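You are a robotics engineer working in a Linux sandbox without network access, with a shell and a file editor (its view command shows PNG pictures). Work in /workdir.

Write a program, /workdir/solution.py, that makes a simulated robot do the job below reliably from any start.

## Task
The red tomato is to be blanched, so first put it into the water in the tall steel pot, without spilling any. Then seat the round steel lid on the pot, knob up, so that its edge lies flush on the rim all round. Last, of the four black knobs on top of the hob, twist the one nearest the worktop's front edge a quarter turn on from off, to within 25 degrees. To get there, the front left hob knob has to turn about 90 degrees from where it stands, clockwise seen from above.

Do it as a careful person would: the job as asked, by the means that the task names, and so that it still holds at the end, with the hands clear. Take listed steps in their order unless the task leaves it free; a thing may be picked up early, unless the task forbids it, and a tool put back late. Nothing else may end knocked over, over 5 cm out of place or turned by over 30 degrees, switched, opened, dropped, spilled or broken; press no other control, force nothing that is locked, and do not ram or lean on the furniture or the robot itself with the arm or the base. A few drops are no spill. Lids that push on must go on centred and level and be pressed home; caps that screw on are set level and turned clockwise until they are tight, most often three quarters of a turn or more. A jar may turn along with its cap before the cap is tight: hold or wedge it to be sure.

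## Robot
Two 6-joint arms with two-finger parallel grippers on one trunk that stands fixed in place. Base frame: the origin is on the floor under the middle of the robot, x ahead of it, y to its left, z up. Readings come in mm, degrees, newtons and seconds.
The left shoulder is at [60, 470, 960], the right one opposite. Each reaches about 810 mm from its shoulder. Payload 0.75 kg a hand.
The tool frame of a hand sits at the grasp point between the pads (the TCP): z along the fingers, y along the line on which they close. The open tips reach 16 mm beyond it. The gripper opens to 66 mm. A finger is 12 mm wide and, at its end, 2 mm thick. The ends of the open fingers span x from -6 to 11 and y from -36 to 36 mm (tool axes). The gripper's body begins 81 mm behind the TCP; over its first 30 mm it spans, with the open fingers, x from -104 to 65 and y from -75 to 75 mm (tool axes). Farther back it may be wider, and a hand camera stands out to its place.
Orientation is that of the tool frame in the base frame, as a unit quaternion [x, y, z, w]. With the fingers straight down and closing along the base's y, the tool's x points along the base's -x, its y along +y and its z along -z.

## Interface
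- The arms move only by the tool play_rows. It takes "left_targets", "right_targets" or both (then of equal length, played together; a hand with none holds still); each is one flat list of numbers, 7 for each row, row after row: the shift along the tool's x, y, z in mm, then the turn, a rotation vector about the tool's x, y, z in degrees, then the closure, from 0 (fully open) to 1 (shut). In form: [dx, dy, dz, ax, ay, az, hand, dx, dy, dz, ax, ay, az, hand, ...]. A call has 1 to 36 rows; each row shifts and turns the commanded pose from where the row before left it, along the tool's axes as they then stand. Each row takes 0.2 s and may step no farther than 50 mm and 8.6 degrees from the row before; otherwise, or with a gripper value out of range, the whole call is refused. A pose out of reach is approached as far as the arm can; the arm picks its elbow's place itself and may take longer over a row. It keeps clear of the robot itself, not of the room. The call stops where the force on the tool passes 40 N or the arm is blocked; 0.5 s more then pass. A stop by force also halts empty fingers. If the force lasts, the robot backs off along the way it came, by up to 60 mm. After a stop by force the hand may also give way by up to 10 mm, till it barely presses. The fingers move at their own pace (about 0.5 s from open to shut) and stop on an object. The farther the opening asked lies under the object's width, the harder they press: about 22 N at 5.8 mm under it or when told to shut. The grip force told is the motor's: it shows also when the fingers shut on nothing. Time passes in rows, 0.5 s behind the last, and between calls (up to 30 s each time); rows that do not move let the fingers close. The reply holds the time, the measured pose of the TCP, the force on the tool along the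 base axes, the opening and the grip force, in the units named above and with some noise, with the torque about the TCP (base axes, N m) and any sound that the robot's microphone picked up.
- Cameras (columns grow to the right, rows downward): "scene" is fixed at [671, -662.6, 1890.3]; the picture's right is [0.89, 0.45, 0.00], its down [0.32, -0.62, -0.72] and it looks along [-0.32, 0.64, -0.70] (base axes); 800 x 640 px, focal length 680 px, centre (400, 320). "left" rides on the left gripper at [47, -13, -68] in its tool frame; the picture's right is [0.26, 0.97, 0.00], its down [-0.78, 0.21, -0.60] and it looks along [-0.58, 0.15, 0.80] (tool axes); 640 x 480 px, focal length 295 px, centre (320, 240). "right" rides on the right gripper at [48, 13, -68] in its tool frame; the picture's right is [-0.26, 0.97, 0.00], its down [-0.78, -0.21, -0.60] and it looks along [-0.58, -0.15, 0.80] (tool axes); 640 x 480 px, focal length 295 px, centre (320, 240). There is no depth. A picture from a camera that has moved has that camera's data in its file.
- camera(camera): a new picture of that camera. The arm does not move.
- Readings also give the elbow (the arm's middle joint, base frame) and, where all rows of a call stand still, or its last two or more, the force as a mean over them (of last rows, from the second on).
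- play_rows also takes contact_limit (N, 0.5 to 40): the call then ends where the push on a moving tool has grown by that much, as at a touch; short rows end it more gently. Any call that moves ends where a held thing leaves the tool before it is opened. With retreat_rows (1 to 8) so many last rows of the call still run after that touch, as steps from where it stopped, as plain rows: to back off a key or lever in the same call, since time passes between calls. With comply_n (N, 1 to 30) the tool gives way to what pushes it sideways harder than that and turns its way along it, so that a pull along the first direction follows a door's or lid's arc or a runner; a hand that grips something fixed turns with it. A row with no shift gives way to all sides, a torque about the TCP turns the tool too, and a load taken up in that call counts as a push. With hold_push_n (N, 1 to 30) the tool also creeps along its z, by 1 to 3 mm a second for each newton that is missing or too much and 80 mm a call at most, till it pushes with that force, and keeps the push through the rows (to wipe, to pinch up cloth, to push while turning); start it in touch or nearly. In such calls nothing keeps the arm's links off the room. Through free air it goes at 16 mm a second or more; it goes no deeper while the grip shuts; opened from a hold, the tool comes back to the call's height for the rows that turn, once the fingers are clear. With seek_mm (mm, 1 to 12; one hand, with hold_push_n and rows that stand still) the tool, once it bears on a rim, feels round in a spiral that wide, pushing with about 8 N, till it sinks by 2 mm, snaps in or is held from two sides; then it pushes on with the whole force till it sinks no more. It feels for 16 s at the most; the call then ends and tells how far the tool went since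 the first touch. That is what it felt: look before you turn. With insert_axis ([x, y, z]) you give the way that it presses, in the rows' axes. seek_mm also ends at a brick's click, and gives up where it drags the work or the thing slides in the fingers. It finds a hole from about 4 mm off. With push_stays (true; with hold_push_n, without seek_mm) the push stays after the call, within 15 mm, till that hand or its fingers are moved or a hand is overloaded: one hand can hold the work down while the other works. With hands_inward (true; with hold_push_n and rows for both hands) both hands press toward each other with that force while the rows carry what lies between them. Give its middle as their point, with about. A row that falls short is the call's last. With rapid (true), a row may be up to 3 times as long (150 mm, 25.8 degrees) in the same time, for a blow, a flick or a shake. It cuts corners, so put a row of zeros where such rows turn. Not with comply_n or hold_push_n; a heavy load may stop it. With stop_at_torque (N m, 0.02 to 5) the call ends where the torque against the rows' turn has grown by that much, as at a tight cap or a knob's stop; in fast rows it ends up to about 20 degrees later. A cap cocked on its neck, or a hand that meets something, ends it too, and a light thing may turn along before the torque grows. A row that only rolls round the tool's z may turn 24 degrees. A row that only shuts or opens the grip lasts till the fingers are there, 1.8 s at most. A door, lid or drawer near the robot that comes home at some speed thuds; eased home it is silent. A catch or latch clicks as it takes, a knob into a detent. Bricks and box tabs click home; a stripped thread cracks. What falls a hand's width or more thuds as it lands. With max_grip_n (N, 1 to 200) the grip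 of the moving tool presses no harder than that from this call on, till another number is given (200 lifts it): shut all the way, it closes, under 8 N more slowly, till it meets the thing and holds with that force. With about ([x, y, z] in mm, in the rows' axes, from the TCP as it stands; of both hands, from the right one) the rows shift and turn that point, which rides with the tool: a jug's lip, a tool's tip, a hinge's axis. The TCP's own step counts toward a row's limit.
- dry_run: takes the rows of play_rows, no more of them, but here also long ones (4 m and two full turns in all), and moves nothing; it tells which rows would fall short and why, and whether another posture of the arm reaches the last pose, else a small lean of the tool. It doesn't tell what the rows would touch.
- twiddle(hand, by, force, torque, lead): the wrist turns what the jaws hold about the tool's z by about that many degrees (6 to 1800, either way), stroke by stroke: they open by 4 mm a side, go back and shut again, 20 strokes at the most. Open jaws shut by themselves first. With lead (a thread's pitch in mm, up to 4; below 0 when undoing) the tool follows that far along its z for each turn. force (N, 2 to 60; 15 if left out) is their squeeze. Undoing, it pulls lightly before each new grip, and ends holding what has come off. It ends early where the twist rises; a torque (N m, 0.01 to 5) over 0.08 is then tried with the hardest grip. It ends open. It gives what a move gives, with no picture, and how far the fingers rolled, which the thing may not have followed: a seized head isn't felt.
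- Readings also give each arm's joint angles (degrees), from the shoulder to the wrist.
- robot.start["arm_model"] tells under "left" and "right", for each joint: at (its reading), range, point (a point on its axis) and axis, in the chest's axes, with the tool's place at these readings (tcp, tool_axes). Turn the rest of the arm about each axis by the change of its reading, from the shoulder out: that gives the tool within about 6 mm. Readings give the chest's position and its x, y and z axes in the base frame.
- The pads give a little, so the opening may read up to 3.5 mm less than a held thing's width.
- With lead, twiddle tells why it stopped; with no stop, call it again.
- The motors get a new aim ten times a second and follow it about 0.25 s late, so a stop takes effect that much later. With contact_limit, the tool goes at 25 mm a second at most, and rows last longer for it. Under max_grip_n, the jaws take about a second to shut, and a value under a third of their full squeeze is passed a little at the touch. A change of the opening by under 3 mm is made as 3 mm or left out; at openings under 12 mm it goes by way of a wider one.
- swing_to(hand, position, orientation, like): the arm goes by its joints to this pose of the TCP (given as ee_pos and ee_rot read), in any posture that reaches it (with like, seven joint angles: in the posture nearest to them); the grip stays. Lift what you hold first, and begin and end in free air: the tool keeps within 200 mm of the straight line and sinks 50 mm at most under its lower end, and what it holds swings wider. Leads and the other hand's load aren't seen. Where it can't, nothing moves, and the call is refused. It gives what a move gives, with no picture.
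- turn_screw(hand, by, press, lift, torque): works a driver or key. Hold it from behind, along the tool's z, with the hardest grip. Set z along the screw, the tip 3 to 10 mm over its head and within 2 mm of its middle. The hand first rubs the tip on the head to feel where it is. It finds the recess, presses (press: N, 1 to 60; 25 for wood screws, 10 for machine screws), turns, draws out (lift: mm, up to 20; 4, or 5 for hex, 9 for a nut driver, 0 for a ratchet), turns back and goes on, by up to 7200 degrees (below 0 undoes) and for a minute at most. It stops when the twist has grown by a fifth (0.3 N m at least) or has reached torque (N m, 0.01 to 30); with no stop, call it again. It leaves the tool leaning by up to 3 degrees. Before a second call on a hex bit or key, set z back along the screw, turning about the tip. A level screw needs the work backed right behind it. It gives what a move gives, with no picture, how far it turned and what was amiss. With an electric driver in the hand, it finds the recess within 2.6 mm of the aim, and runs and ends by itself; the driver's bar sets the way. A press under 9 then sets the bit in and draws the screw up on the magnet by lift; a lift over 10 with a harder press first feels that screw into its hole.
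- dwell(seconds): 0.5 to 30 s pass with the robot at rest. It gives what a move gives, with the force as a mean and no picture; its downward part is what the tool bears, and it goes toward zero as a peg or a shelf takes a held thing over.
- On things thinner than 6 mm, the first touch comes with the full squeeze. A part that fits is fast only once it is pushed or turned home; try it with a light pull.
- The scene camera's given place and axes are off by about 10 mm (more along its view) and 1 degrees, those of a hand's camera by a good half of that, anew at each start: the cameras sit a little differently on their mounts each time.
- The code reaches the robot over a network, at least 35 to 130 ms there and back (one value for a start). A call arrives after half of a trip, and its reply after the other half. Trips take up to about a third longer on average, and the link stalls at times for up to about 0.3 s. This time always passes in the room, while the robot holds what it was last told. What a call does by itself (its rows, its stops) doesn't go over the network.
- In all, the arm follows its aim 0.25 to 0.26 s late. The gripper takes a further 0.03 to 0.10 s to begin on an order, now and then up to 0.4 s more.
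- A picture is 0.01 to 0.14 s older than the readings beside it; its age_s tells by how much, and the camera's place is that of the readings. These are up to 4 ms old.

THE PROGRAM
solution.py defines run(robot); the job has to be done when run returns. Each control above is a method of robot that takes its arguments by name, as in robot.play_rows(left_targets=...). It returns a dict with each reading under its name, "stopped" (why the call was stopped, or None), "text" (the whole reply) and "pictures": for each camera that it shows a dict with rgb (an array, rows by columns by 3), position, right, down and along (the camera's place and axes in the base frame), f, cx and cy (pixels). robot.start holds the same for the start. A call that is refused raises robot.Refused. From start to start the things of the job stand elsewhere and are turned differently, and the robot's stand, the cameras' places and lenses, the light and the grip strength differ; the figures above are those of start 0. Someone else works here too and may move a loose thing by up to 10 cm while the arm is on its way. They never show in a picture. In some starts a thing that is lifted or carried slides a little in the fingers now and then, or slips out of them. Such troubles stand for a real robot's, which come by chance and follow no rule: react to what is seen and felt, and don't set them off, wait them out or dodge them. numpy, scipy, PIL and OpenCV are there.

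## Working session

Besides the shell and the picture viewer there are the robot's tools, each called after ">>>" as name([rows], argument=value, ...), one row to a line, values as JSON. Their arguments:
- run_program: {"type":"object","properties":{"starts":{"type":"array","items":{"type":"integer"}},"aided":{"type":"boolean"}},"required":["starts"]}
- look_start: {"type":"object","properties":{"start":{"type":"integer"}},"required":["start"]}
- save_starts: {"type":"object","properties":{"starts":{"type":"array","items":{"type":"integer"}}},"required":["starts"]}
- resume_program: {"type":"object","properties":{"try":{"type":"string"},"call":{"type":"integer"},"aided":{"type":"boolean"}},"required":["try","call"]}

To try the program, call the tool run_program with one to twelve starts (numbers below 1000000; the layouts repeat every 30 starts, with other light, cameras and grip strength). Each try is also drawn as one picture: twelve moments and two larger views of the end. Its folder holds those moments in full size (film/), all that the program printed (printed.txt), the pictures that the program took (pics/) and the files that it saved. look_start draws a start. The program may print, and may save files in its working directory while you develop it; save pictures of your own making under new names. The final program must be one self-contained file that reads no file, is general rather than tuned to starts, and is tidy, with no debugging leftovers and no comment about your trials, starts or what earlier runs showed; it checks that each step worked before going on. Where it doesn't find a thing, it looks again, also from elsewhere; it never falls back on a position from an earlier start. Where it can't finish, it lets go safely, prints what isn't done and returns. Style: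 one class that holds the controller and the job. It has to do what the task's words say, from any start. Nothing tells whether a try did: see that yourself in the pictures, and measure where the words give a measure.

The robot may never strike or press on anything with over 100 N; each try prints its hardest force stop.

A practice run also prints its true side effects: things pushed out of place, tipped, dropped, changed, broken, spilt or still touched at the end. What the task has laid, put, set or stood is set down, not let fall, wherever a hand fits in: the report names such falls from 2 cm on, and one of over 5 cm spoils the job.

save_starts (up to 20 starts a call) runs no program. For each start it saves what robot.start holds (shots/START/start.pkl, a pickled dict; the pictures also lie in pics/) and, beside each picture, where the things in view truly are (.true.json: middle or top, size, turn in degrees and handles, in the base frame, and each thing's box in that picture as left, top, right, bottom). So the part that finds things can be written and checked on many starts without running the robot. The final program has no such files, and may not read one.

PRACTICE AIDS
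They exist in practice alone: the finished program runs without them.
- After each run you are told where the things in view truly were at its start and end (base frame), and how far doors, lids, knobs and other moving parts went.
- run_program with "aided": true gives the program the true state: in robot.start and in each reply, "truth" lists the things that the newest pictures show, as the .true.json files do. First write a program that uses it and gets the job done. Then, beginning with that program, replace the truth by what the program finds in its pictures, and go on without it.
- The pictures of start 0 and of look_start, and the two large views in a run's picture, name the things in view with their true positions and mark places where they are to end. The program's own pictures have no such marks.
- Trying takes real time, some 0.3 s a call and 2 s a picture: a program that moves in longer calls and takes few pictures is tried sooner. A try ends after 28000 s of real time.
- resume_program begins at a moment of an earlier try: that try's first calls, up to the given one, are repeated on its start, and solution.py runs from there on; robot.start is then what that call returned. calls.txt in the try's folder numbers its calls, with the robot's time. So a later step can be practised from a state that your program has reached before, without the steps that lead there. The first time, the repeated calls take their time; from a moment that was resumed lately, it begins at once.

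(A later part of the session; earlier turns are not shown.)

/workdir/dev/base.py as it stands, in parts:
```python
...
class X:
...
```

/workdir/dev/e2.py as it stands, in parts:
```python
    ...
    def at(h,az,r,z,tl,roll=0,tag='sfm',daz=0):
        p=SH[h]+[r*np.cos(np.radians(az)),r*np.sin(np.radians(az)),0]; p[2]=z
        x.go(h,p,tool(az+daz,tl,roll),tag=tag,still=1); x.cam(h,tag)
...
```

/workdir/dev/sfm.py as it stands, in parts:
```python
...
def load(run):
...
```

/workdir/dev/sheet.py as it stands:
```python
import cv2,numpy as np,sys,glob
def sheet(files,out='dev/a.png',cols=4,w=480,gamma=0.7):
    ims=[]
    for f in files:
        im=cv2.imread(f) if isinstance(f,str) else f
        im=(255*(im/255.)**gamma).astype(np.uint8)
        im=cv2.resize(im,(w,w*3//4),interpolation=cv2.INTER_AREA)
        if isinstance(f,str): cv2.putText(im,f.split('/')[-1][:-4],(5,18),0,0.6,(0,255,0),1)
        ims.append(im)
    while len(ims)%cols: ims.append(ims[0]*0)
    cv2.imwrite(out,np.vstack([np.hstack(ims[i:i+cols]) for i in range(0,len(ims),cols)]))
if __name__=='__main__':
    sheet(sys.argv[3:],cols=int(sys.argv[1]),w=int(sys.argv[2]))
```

```bash
cd /workdir; cat > dev/kin.py <<'E'
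import numpy as np
from scipy.spatial.transform import Rotation as Rot
J=[0,1,3,4,5,6]
CAM={'left':(np.array([47.6,-12.7,-67.7]),np.array([0.256,0.9667,0]),np.array([-0.577,0.1528,0.8023])),'right':(np.array([47.6,12.7,-67.7]),np.array([-0.256,0.9667,0]),np.array([-0.577,-0.1528,0.8023]))}
def mount(h):
    p,r,a=CAM[h]; r=r/np.linalg.norm(r); a=a-r*(a@r); a/=np.linalg.norm(a); return p,np.array([r,np.cross(a,r),a]).T
def fk(m,q,full=False):
    R=np.eye(3);t=np.zeros(3);pts=[];axs=[]
    for j in J:
        a=np.array(m['axis'][j]);p=np.array(m['point'][j])+[0,0,960]
        pts.append(R@p+t);axs.append(R@a)
        Q=Rot.from_rotvec(a/np.linalg.norm(a)*np.radians(q[j]-m['at'][j])).as_matrix()
        t=R@(p-Q@p)+t;R=R@Q
    out=R@(np.array(m['tcp'])+[0,0,960])+t,R@np.array(m['tool_axes']).T
    return (*out,np.array(pts),np.array(axs)) if full else out
def torque(m,q):
    p,R,pts,ax=fk(m,q,True)
    ms=[(1,0.79,pts[1]+0.68*(pts[2]-pts[1])),(2,0.32,pts[2]+0.52*(pts[3]-pts[2])),(3,0.41,pts[3]+0.52*(pts[4]-pts[3])),(4,0.115,pts[4]+47*R[:,2]),(5,0.6,pts[4]+110*R[:,2]-12*R[:,0])]
    return np.array([sum(np.cross(c-pts[j],[0,0,-9.81*w])@ax[j]/1000 for l,w,c in ms if l>=j) for j in range(6)])
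E
cat > dev/z.py <<'E'
import pickle,numpy as np,sys
sys.path.insert(0,'dev')
from kin import *
from scipy.optimize import least_squares
np.set_printoptions(precision=2,suppress=True,linewidth=200)
for run in ('3','33','20'):
    V,(X,ci,pi,uv),am=pickle.load(open(f'dev/sfm_004_start{run}.pkl','rb'))
    h='left';m=am[h];cp,cR=mount(h)
    idx=[i for i,v in enumerate(V) if v['cam']==h and v['n']>=10]
    keep=np.isin(ci,idx);ci,pi,uv=ci[keep],pi[keep],uv[keep]
    cnt=np.bincount(pi,minlength=len(X));keep=cnt[pi]>=3;ci,pi,uv=ci[keep],pi[keep],uv[keep]
    tq={i:torque(m,V[i]['q']) for i in idx}
    print('fk vs read',np.abs([fk(m,V[i]['q'])[0]-V[i]['pos'] for i in idx]).max(0))
    def poses(x):
        C=np.zeros((len(V),3));R=np.zeros((len(V),3,3))
        for i in idx:
            dq=x[:6]+x[12:18]*tq[i]+x[18:24]*np.tanh(tq[i]/0.1)
            q=V[i]['q'].copy();p0,R0=fk(m,q);q[J]+=dq;p,Q=fk(m,q)
            Rr=V[i]['R']@cR.T;pr=V[i]['C']-Rr@cp
            p=p+pr-p0;Q=Q@R0.T@Rr
            C[i]=p+Q@(cp+x[6:9]);R[i]=Q@Rot.from_rotvec(np.radians(x[9:12])).as_matrix()@cR
        return C,R
    for name,flex,bl in(('offsets',1e-4,1e-4),('flex',2,1e-4),('flex+backlash',2,1)):
        sig=np.r_[1e-3,[3]*5,[4]*3,[.5]*3,[flex]*6,[bl]*6]
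        def res(x,out=False):
            C,R=poses(x);d=np.einsum('nij,nj->ni',R[ci],np.c_[(uv-[320,240])/295.2,np.ones(len(uv))]);d/=np.linalg.norm(d,axis=1)[:,None]
            P=np.eye(3)-d[:,:,None]*d[:,None,:];P=P/np.sum((X[pi]-C[ci])**2,1)[:,None,None]*1e5
            A=np.zeros((len(X),3,3))+1e-9*np.eye(3);b=np.zeros((len(X),3));np.add.at(A,pi,P);np.add.at(b,pi,np.einsum('nij,nj->ni',P,C[ci]))
            Y=np.linalg.solve(A,b[...,None])[...,0];c=np.einsum('nji,nj->ni',R[ci],Y[pi]-C[ci]);r=295.2*c[:,:2]/c[:,2:]+[320,240]-uv
            if out: return r,Y
            return np.r_[r.ravel()/0.5,x/sig]
        x=np.zeros(24)
        for fs in(30,2): x=least_squares(res,x,loss='soft_l1',f_scale=fs,x_scale=sig).x
        r,Y=res(x,True);Y=Y[np.unique(pi)];Y=Y[(abs(Y[:,2]-930)<25)]
        print(run,name,'med res',np.median(np.linalg.norm(r,axis=1)).round(2),'off',x[:6],'cam',x[6:12],'flex',x[12:18],'bl',x[18:],'z',np.percentile(Y[:,2],[25,50,75]))
    C,R=poses(x)
    for i in idx[::3]: print(V[i]['q'],tq[i],C[i]-V[i]['C'],np.degrees(Rot.from_matrix(R[i]@V[i]['R'].T).as_rotvec()))
E
time python3 dev/z.py
```

```text
fk vs read [0.5  0.58 0.67]
3 offsets med res 0.4 off [ 0.   -0.27  0.12 -4.38 -0.21  1.55] cam [ 0.13  5.04  2.77  0.28  0.28 -0.1 ] flex [ 0.  0. -0. -0. -0. -0.] bl [-0. -0.  0. -0.  0. -0.] z [929.76 931.56 933.76]
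3 flex med res 0.38 off [ 0.   -1.12  0.97 -4.35 -0.32  1.58] cam [ 0.02  5.09  1.08  0.27  0.31 -0.09] flex [ 0.    0.04 -0.08 -0.16 -0.16 -0.19] bl [-0. -0.  0. -0.  0. -0.] z [933.4  935.44 938.01]
3 flex+backlash med res 0.37 off [-0.   -1.02  0.76 -4.36 -0.58  1.53] cam [ 0.14  5.22  0.5   0.28  0.48 -0.11] flex [-0.    0.03 -0.07  3.13 -0.36 -0.1 ] bl [ 0.   -0.11  0.08 -0.59  0.22 -0.24] z [935.02 937.46 940.55]
[  0.1 -19.2   0.   90.8  -0.1 108.9   0.1] [ 0.    2.51  3.33  0.    0.07 -0.  ] [-3.99 12.43 -0.26] [ 3.85 -0.51  3.04]
[ -9.9 -14.    0.  102.9   0.1  77.3  -0.2] [ 0.    3.39  3.68 -0.    0.24  0.  ] [-5.64 13.85  0.96] [3.7  0.18 1.62]
[ 0.7  0.2  0.  77.9 -0.3 72.5  0.3] [ 0.    4.96  3.78  0.    0.41 -0.  ] [-2.86 14.75  2.69] [ 3.2  -0.51  2.2 ]
[ -9.6 -16.    0.  119.2  -0.2  33.1   0.3] [0.   3.39 3.89 0.   0.54 0.  ] [-4.45 11.88  2.11] [ 2.95 -0.05 -0.01]
[  0.2 -15.7   0.   89.8   0.   96.   39.8] [0.   3.02 3.49 0.04 0.17 0.01] [-5.71 13.28 -1.77] [ 3.49 -0.76  2.74]
[ 45.8  -1.4   0.   56.2  -0.8 110.5   0.5] [ 0.    4.08  3.06  0.01  0.25 -0.  ] [ 5.95 11.5   1.6 ] [ 1.69 -2.35  4.05]
[ 60.1  34.4   0.   15.9  -1.  109.9   0.1] [ 0.    7.21  2.95  0.01  0.3  -0.  ] [9.66 8.   3.85] [ 0.97 -2.36  4.26]
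[54.9 45.6  0.  18.3 -0.6 82.  -0.3] [ 0.    8.52  3.54  0.01  0.45 -0.  ] [11.4   9.07  4.96] [ 1.29 -2.47  3.13]
[ -1.  -34.5   0.  109.7   1.2  45.5  -1.4] [ 0.    1.62  3.97 -0.01  0.64  0.  ] [-3.52 13.54  1.34] [ 2.64 -0.58  1.71]
fk vs read [0.44 0.55 0.61]
33 offsets med res 0.4 off [ 0.   -0.23  0.27 -4.47 -0.45  2.03] cam [ 2.94  0.65  4.62 -0.11  0.73 -0.06] flex [ 0. -0. -0.  0. -0. -0.] bl [-0. -0.  0.  0.  0. -0.] z [925.96 928.16 930.36]
33 flex med res 0.41 off [ 0.    0.06 -0.16 -4.49 -0.13  1.97] cam [ 3.27  0.73  3.19 -0.09  0.59 -0.13] flex [ 0.   -0.02  0.03  0.34 -0.33 -1.04] bl [ 0.  0. -0.  0.  0. -0.] z [927.69 929.91 931.84]
33 flex+backlash med res 0.4 off [ 0.    0.32 -0.46 -4.55 -0.3   1.94] cam [ 3.24  1.03  2.03 -0.06  0.65 -0.13] flex [-0.   -0.04  0.06  1.4  -0.73 -0.26] bl [ 0.    0.04 -0.05 -0.21  0.34 -0.67] z [929.6  931.72 933.33]
[  0.1 -19.2   0.   90.8  -0.1 108.9   0.1] [ 0.    2.51  3.33  0.    0.07 -0.  ] [-0.85  8.15 -2.4 ] [4.38 0.36 3.53]
[-10.2 -14.1   0.  103.3   0.3  77.1  -0.3] [ 0.    3.38  3.68 -0.    0.24  0.  ] [-2.44 10.34 -2.92] [3.97 1.1  2.11]
[ 0.3  0.1  0.  78.   0.  72.8  0. ] [0.   4.94 3.77 0.   0.4  0.  ] [ 0.34 10.7  -3.13] [3.48 0.18 2.79]
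[-10.  -16.5   0.  119.4   0.4  33.5  -0.5] [ 0.    3.35  3.89 -0.    0.53  0.  ] [-0.14  8.62 -3.35] [2.96 0.74 0.53]
[  4.9  -4.8   0.   69.3  -8.6 102.9  32.2] [0.   3.98 3.31 0.13 0.21 0.  ] [ 1.17  8.29 -3.3 ] [ 3.32 -0.34  3.97]
[45.4  7.5  0.  49.8 -0.6 93.5  0.1] [ 0.    5.21  3.3   0.01  0.4  -0.  ] [ 7.07  6.76 -3.  ] [ 2.09 -1.93  4.32]
[ 60.5  40.1   0.   19.4  -0.7 104.3  -0.1] [ 0.    7.88  3.23  0.01  0.26 -0.  ] [ 6.92  5.49 -2.27] [ 1.77 -2.87  4.35]
[53.5 37.7  0.  12.  -0.4 85.8 -0.1] [ 0.    7.65  3.17  0.    0.54 -0.  ] [ 8.53  5.77 -2.36] [ 1.16 -1.67  4.47]
[ -5.8 -35.4   0.  110.4   6.3  45.   -5.1] [ 0.    1.53  3.97 -0.05  0.64  0.  ] [ 1.95  9.74 -3.64] [2.59 0.62 2.27]
fk vs read [0.34 0.51 0.7 ]
20 offsets med res 0.3 off [ 0.   -0.36 -0.44  4.81  1.03  2.11] cam [-0.94  1.63  6.   -0.39  0.51 -0.21] flex [ 0.  0.  0.  0. -0.  0.] bl [ 0. -0. -0.  0.  0.  0.] z [934.03 936.6  938.82]
20 flex med res 0.29 off [ 0.   -0.71 -0.3   4.81  0.97  2.2 ] cam [-1.71  1.6   6.51 -0.4   0.6  -0.14] flex [-0.    0.03  0.04  0.27  0.1   0.48] bl [-0. -0. -0. -0.  0.  0.] z [933.23 935.49 937.75]
20 flex+backlash med res 0.29 off [ 0.   -0.63 -0.26  4.8   0.86  2.25] cam [-1.69  1.65  6.26 -0.41  0.67 -0.09] flex [0.   0.03 0.03 1.52 0.04 0.  ] bl [-0.   -0.07 -0.03 -0.22  0.08  0.01] z [933.39 935.85 937.89]
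[ -0.1 -19.3   0.   90.8   0.1 108.8  -0.2] [ 0.    2.5   3.33 -0.    0.07  0.  ] [-3.29 -9.73 -1.25] [-4.11  0.85  0.71]
[-10.1 -14.    0.  103.2   0.1  76.9  -0.4] [ 0.    3.39  3.68 -0.    0.24  0.  ] [  1.95 -12.08  -0.05] [-5.06  0.06  2.19]
[ 0.2 -0.2  0.  77.8  0.  72.6  0. ] [0.   4.91 3.77 0.   0.41 0.  ] [  0.22 -12.28   1.4 ] [-5.48  1.02  1.1 ]
[-10.2 -16.3   0.  119.2   0.7  33.6  -0.9] [ 0.    3.37  3.89 -0.    0.53  0.  ] [ 5.11 -9.12  1.91] [-6.09 -0.13  2.93]
[  0.  -15.9   0.   90.   -0.1  95.9  39.6] [0.   3.   3.49 0.05 0.18 0.01] [-3.06 -9.77  1.39] [-5.09  1.01  0.87]
[ 45.4  -1.5   0.   56.7  -0.8 109.9   0.3] [ 0.    4.08  3.08  0.01  0.25 -0.  ] [-8.84 -4.55 -0.52] [-2.24  3.56 -0.44]
[ 59.5  34.5   0.   14.4  -1.  110.6  -0.1] [ 0.    7.17  2.91  0.01  0.31 -0.  ] [-8.89 -3.34  0.5 ] [-1.19  3.95 -0.88]
[54.2 47.   0.  14.1 -0.5 84.  -0.3] [ 0.    8.53  3.47  0.01  0.46 -0.  ] [-9.15 -7.72  2.21] [-2.16  4.81 -0.24]
[ -3.1 -34.7   0.  109.8   3.3  45.5  -2.9] [ 0.    1.6   3.97 -0.03  0.64  0.  ] [  1.93 -11.35   3.06] [-6.44  0.65  0.12]
real	0m17.419s
user	0m26.596s
sys	0m0.148s
```

```bash
cd /workdir
python3 - <<'E'
import pickle,cv2,numpy as np,sys
sys.path.insert(0,'dev')
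from sheet import sheet
log=pickle.load(open('runs/004_start20/log.pkl','rb'))
P=[list(r['pictures'].values())[0]['rgb'][...,::-1] for t,r in log if t=='cam fing']
sheet([P[0],P[2],P[3],P[5],P[7],P[8]],cols=3,w=640,gamma=0.5)
E
```

```text
(no output)
```

View /workdir/dev/a.png

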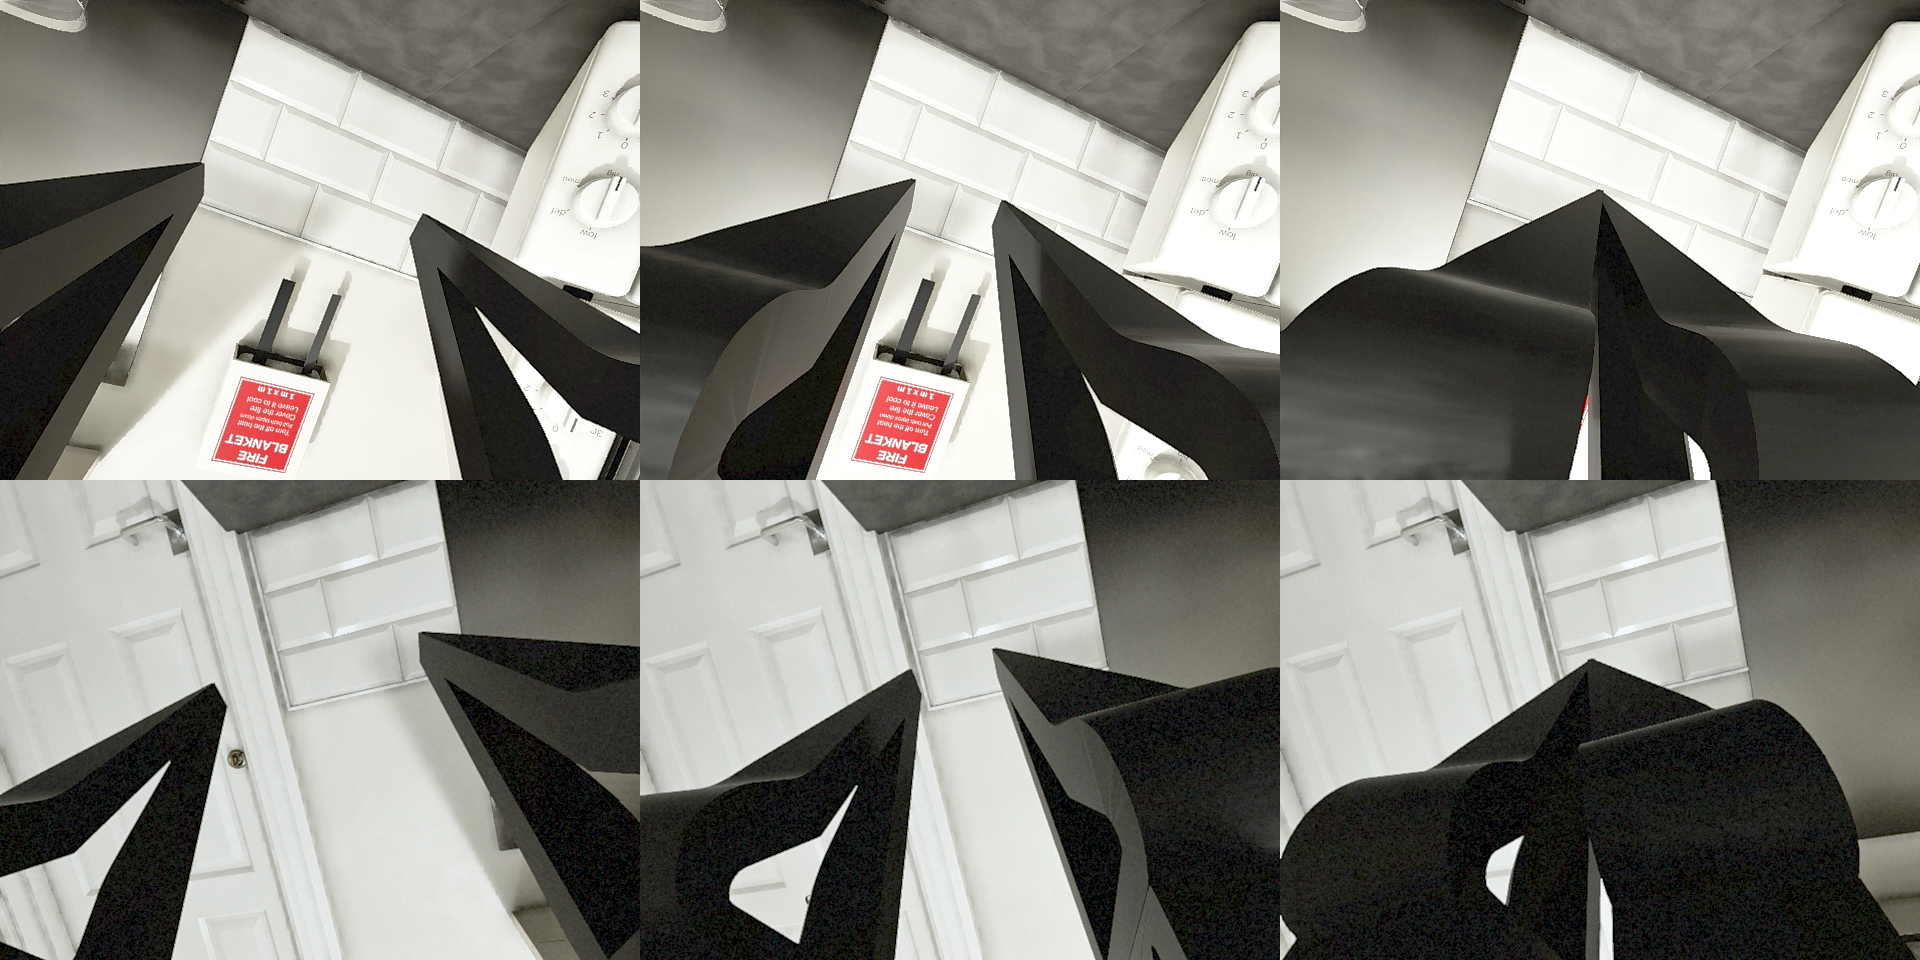

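```bash
cd /workdir; cat > dev/fing.py <<'E'
import pickle,cv2,numpy as np,sys
sys.path.insert(0,'dev')
from kin import *
from sheet import sheet
from scipy.optimize import least_squares
from scipy.ndimage import map_coordinates,gaussian_filter
np.set_printoptions(precision=2,suppress=True,linewidth=200)
D=[]
for ri,run in enumerate(('3','33','20')):
    log=pickle.load(open(f'runs/004_start{run}/log.pkl','rb'))
    for i,(t,r) in enumerate(log):
        if t=='cam fing':
            h=list(r['pictures'])[0];w=log[i-1][1][h+'_opening']
            if w>20: D.append((ri*2+(h=='right'),h,w,r['pictures'][h]['rgb']))
def segs(g,w):
    out=[]
    for s in(1,-1):
        f=lambda x,y,z:np.array([x,s*(w/2+y),z])
        out+=[(f(g[0],g[1],16),f(g[2],g[3],-14),s),(f(6,g[4],16),f(-6,g[5],16),-s),(f(g[6],g[7],16),f(g[8],g[9],-24),-s)]
    return out
def proj(h,c,P):
    p,R=mount(h);R=Rot.from_rotvec(np.radians(c[3:])).as_matrix()@R;q=(P-p-c[:3])@R;return 295.2*q[...,:2]/q[...,2:]+[319.5,239.5]
g0=np.array([6,2,12,18,0,0,-6,0,-6,0.]);g=g0.copy();C=np.zeros((6,6))
C[0,:3]=[0.1,5,2.7];C[2,:3]=[3,.6,4.6];C[4,:3]=[-1,1.6,6]
def gray(im): return gaussian_filter(np.sqrt(im.astype(float).mean(2)),0.8)
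def find(im,h,c,g,w,half):
    out=[]
    for k,(a,b,s) in enumerate(segs(g,w)):
        t=np.linspace(.2,.8,6) if k%3==1 else np.linspace(.08,1,20)
        uv=proj(h,c,a+t[:,None]*(b-a));d=uv[-1]-uv[0];n=np.array([d[1],-d[0]])/np.linalg.norm(d)*s*-1
        o=np.arange(-half,half+.01,.25);P=uv[:,None]+o[None,:,None]*n
        pr=map_coordinates(im,[P[...,1],P[...,0]],order=1,mode='nearest');gr=pr[:,4:]-pr[:,:-4]
        j=gr.argmax(1);e=uv+o[2:-2][j][:,None]*n
        out.append(e[gr.max(1)>0.3])
    return out
G=[gray(d[3]) for d in D]
for half in(25,20,10,6,3,3):
    E=[find(im,d[1],C[d[0]],g,d[2],half) for d,im in zip(D,G)]
    def res(x):
        g=x[:10];C=x[10:].reshape(6,6);r=[]
        for d,e in zip(D,E):
            for (a,b,s),p in zip(segs(g,d[2]),e):
                A,B=proj(d[1],C[d[0]],np.array([a,b]));n=np.array([B[1]-A[1],A[0]-B[0]]);r.append((p-A)@n/np.linalg.norm(n))
        return np.r_[np.concatenate(r)/.4,(g-g0)/[1,1,8,8,.5,.5,.1,.5,4,.5],(C/[3,3,3,.35,.35,.35]).ravel()]
    s=least_squares(res,np.r_[g,C.ravel()],loss='soft_l1',f_scale=half/2);g=s.x[:10];C=s.x[10:].reshape(6,6);print(np.median(abs(s.fun))*.4,g)
print(C)
ims=[]
for i in (0,2,4,6,12,16,17,20):
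    d=D[i];im=cv2.resize(d[3][120:360,160:480,::-1].copy(),None,fx=2,fy=2)
    for (a,b,s),e in zip(segs(g,d[2]),E[i]):
        A,B=(proj(d[1],C[d[0]],np.array([a,b]))-[160,120])*2+.5;cv2.line(im,tuple(A.round().astype(int)),tuple(B.round().astype(int)),(0,0,255),1)
        for p in e: cv2.circle(im,tuple(((p-[160,120])*2+.5).round().astype(int)),1,(0,255,0),-1)
    ims.append(im)
sheet(ims,cols=4,w=480)
E
python3 dev/fing.py
```

```text
6.876352672724352 [ 9.47  6.93 16.22 25.75 -0.45 16.5  -6.38  2.24  4.26 -2.35]
5.778656266293365 [14.15  3.76 21.62 26.7  -4.47 31.86 -6.36  7.9  14.95 -3.31]
3.561557669245265 [15.87 -2.09 18.06 32.61 -3.42 24.76 -6.15  8.67 14.55 -2.73]
2.2669551577077827 [14.71 -3.69 16.41 32.05 -5.45 19.85 -6.06  7.87 12.67 -2.88]
1.1591501304813616 [14.72 -5.02 15.01 32.76 -5.36 17.79 -6.03  7.32 11.64 -2.99]
1.0430292640702508 [14.41 -4.76 14.35 33.62 -6.09 17.59 -6.02  7.07 10.81 -2.8 ]
[[ -1.01  24.11  -2.31   6.54   7.27   8.32]
 [ 13.78  15.57  14.75  14.07  -6.02   4.99]
 [  4.63  -7.03  14.2   -3.56   3.65  -0.47]
 [ -5.05  10.71  29.68   4.57  -0.34   8.03]
 [ -5.46   8.32  -4.97   0.01  11.13   3.87]
 [ 12.5   -6.05  30.3   -0.27 -11.59  -2.1 ]]
```

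View /workdir/dev/a.png

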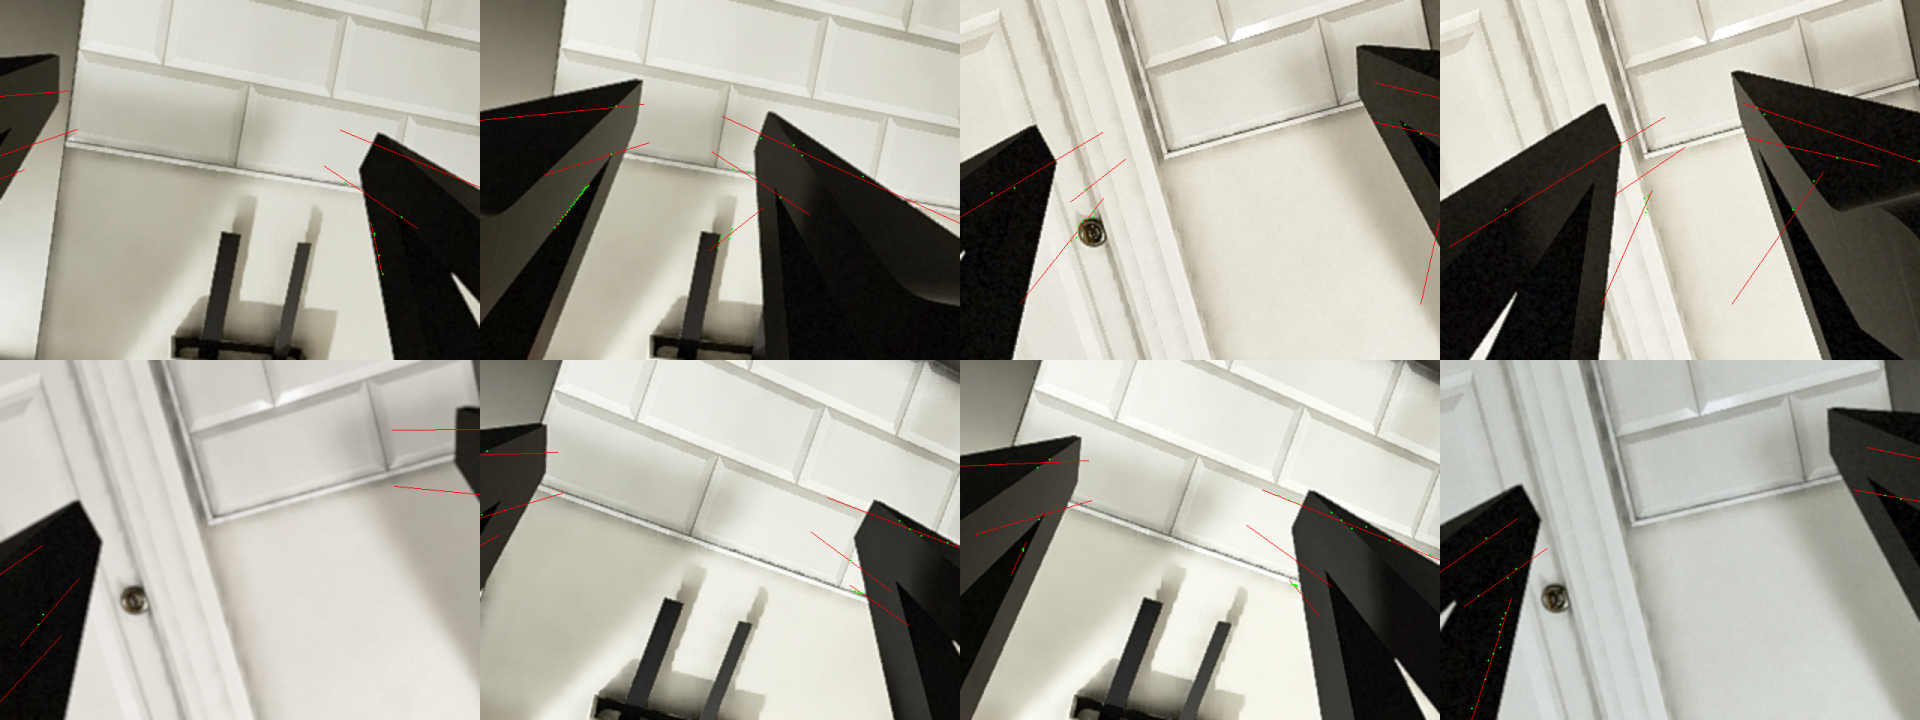

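```bash
cd /workdir; sed -i 's/\*s\*-1$/*s/' dev/fing.py; python3 dev/fing.py
```

```text
0.32260243477260403 [  4.37   1.9   10.84  14.45  -1.9    0.84  -5.94   0.37 -18.69   3.92]
0.2834324673683373 [  3.96   1.57  10.73  13.87   0.77   0.26  -5.94   0.57 -17.86   3.65]
0.1997598939348464 [  3.67   1.96  10.08  14.78   0.22   0.25  -5.94   0.16 -19.68   3.96]
0.21927645113922303 [  3.57   1.94   9.86  15.09   0.23   0.14  -5.94   0.05 -20.05   4.01]
0.22626602754011477 [  3.46   2.06   9.82  15.09   0.23   0.12  -5.96   0.03 -20.09   4.01]
0.24236084990264406 [  3.44   2.13   9.83  15.08   0.24   0.12  -5.96   0.03 -20.08   4.01]
[[ -4.53   5.28   1.33   0.24   0.02   0.09]
 [ -6.73   0.69   1.94   0.6   -0.71   0.13]
 [ -1.24   0.46   3.62  -0.1    0.42  -0.24]
 [-10.34  -5.81  14.52   0.32  -0.09   0.28]
 [ -5.14   1.94   4.58  -0.47   0.15   0.37]
 [ -6.13   0.46  -2.11   0.06   0.1   -0.07]]
```

View /workdir/dev/a.png

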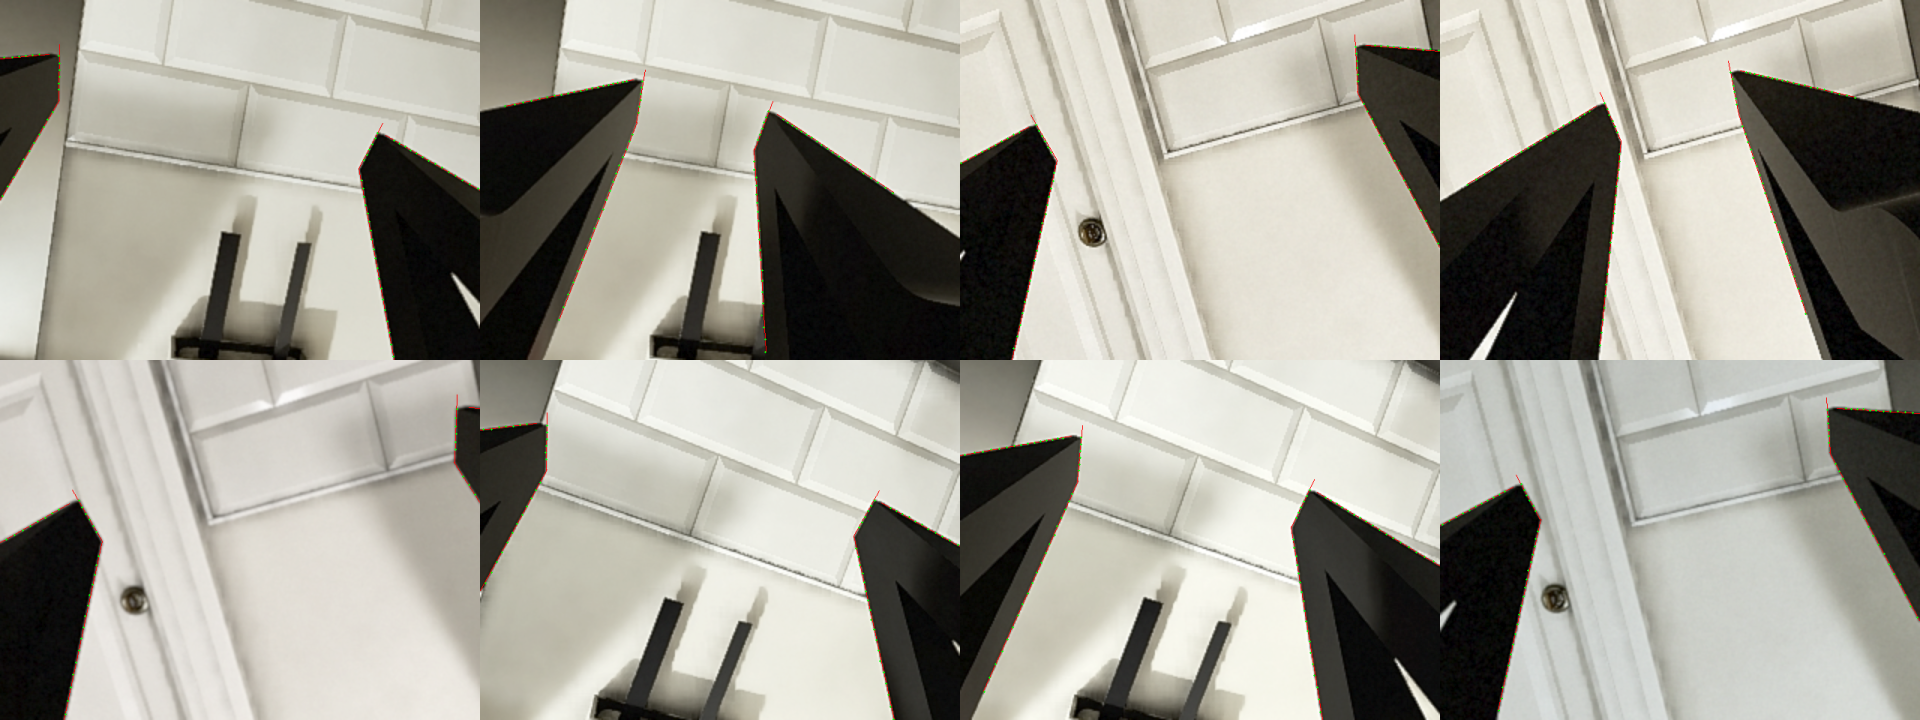

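```bash
cd /workdir; python3 - <<'E'
import pickle,cv2,numpy as np,sys
sys.path.insert(0,'dev')
from sheet import sheet
log=pickle.load(open('runs/004_start33/log.pkl','rb'))
P=[list(r['pictures'].values())[0]['rgb'][...,::-1] for t,r in log if t=='cam sfm']
sheet([P[i] for i in (0,13,14,15,16,20,29,35,36)],cols=3,w=640,gamma=0.7)
E
```

```text
(no output)
```

View /workdir/dev/a.png

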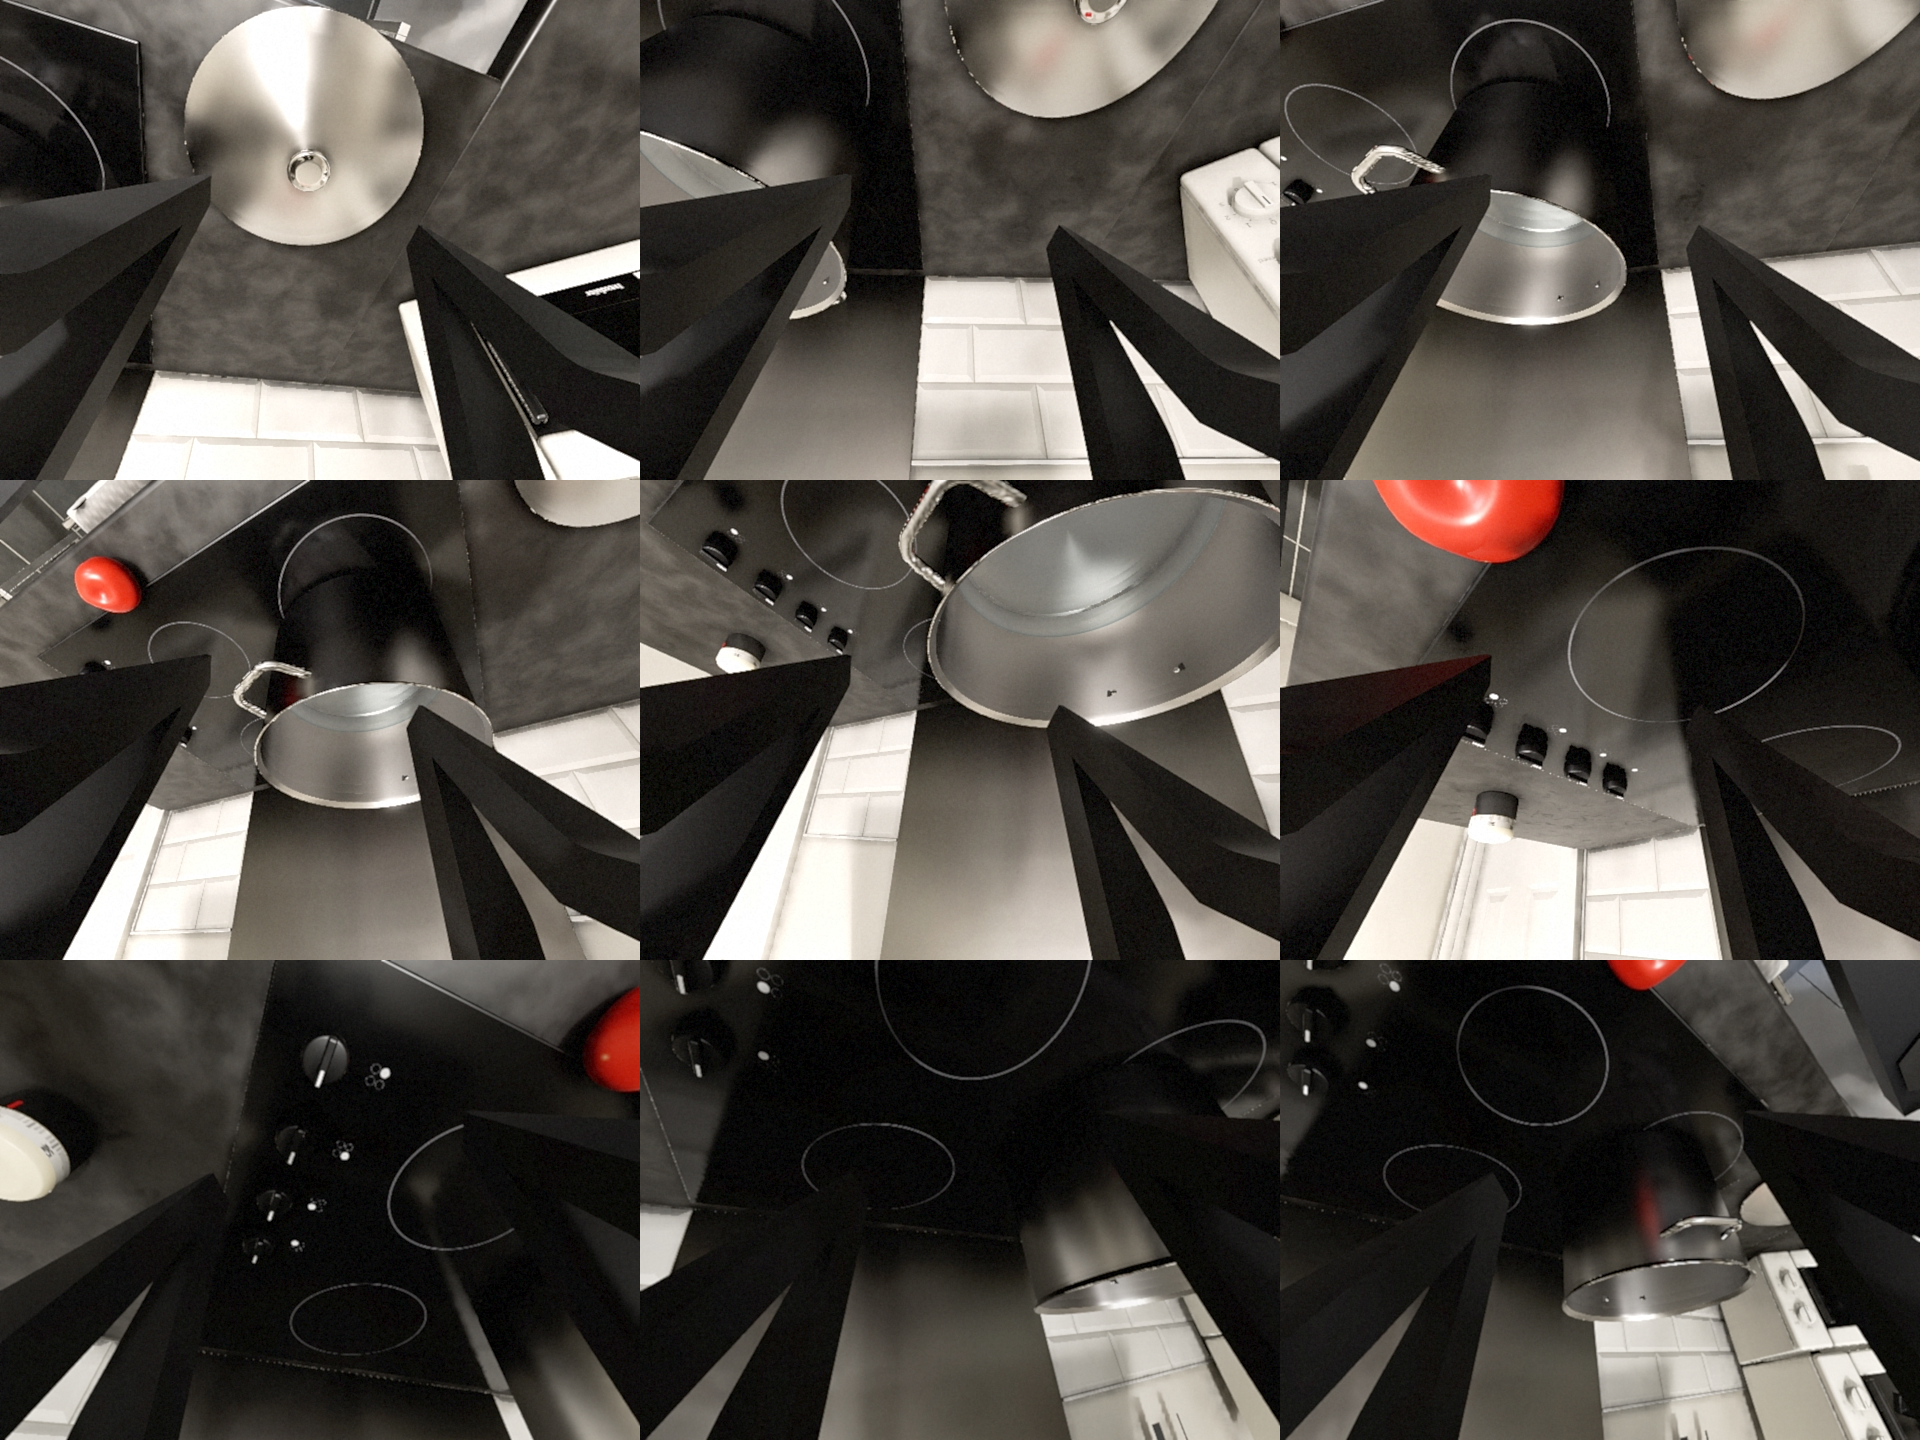

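```bash
cd /workdir; cat > dev/z.py <<'E'
import pickle,cv2,numpy as np,json
def rect(s,z=936):
    d=pickle.load(open(f'shots/{s}/start.pkl','rb'));p=d['pictures']['scene']
    k=[x for x in json.load(open(f'shots/{s}/pics/000_scene.true.json'))['things'] if x['name'].startswith('front left')][0]['centre']
    X,Y=np.meshgrid(np.arange(-140,520)+k[0],np.arange(580,-80,-1)+k[1]);P=np.stack([X,Y,X*0+z],-1)-p['position']
    q=P@np.array([p['right'],p['down'],p['along']]).T;uv=(p['f']*q[...,:2]/q[...,2:]+[399.5,319.5]).astype(np.float32)
    im=cv2.remap(p['rgb'][...,::-1],uv[...,0],uv[...,1],cv2.INTER_CUBIC);im=(255*(im/255.)**.6).astype(np.uint8)
    for v in range(-100,600,100):
        cv2.line(im,(v+140,0),(v+140,8),(0,255,0));cv2.putText(im,str(v),(v+140,22),0,.4,(0,255,0));cv2.line(im,(0,580-v),(8,580-v),(0,255,0));cv2.putText(im,str(v),(10,584-v),0,.4,(0,255,0))
    cv2.drawMarker(im,(140,580),(0,0,255),0,10)
    return im
cv2.imwrite('dev/a.png',np.hstack([rect(4),rect(6),rect(25)]))
E
python3 dev/z.py
```

```text
(no output)
```

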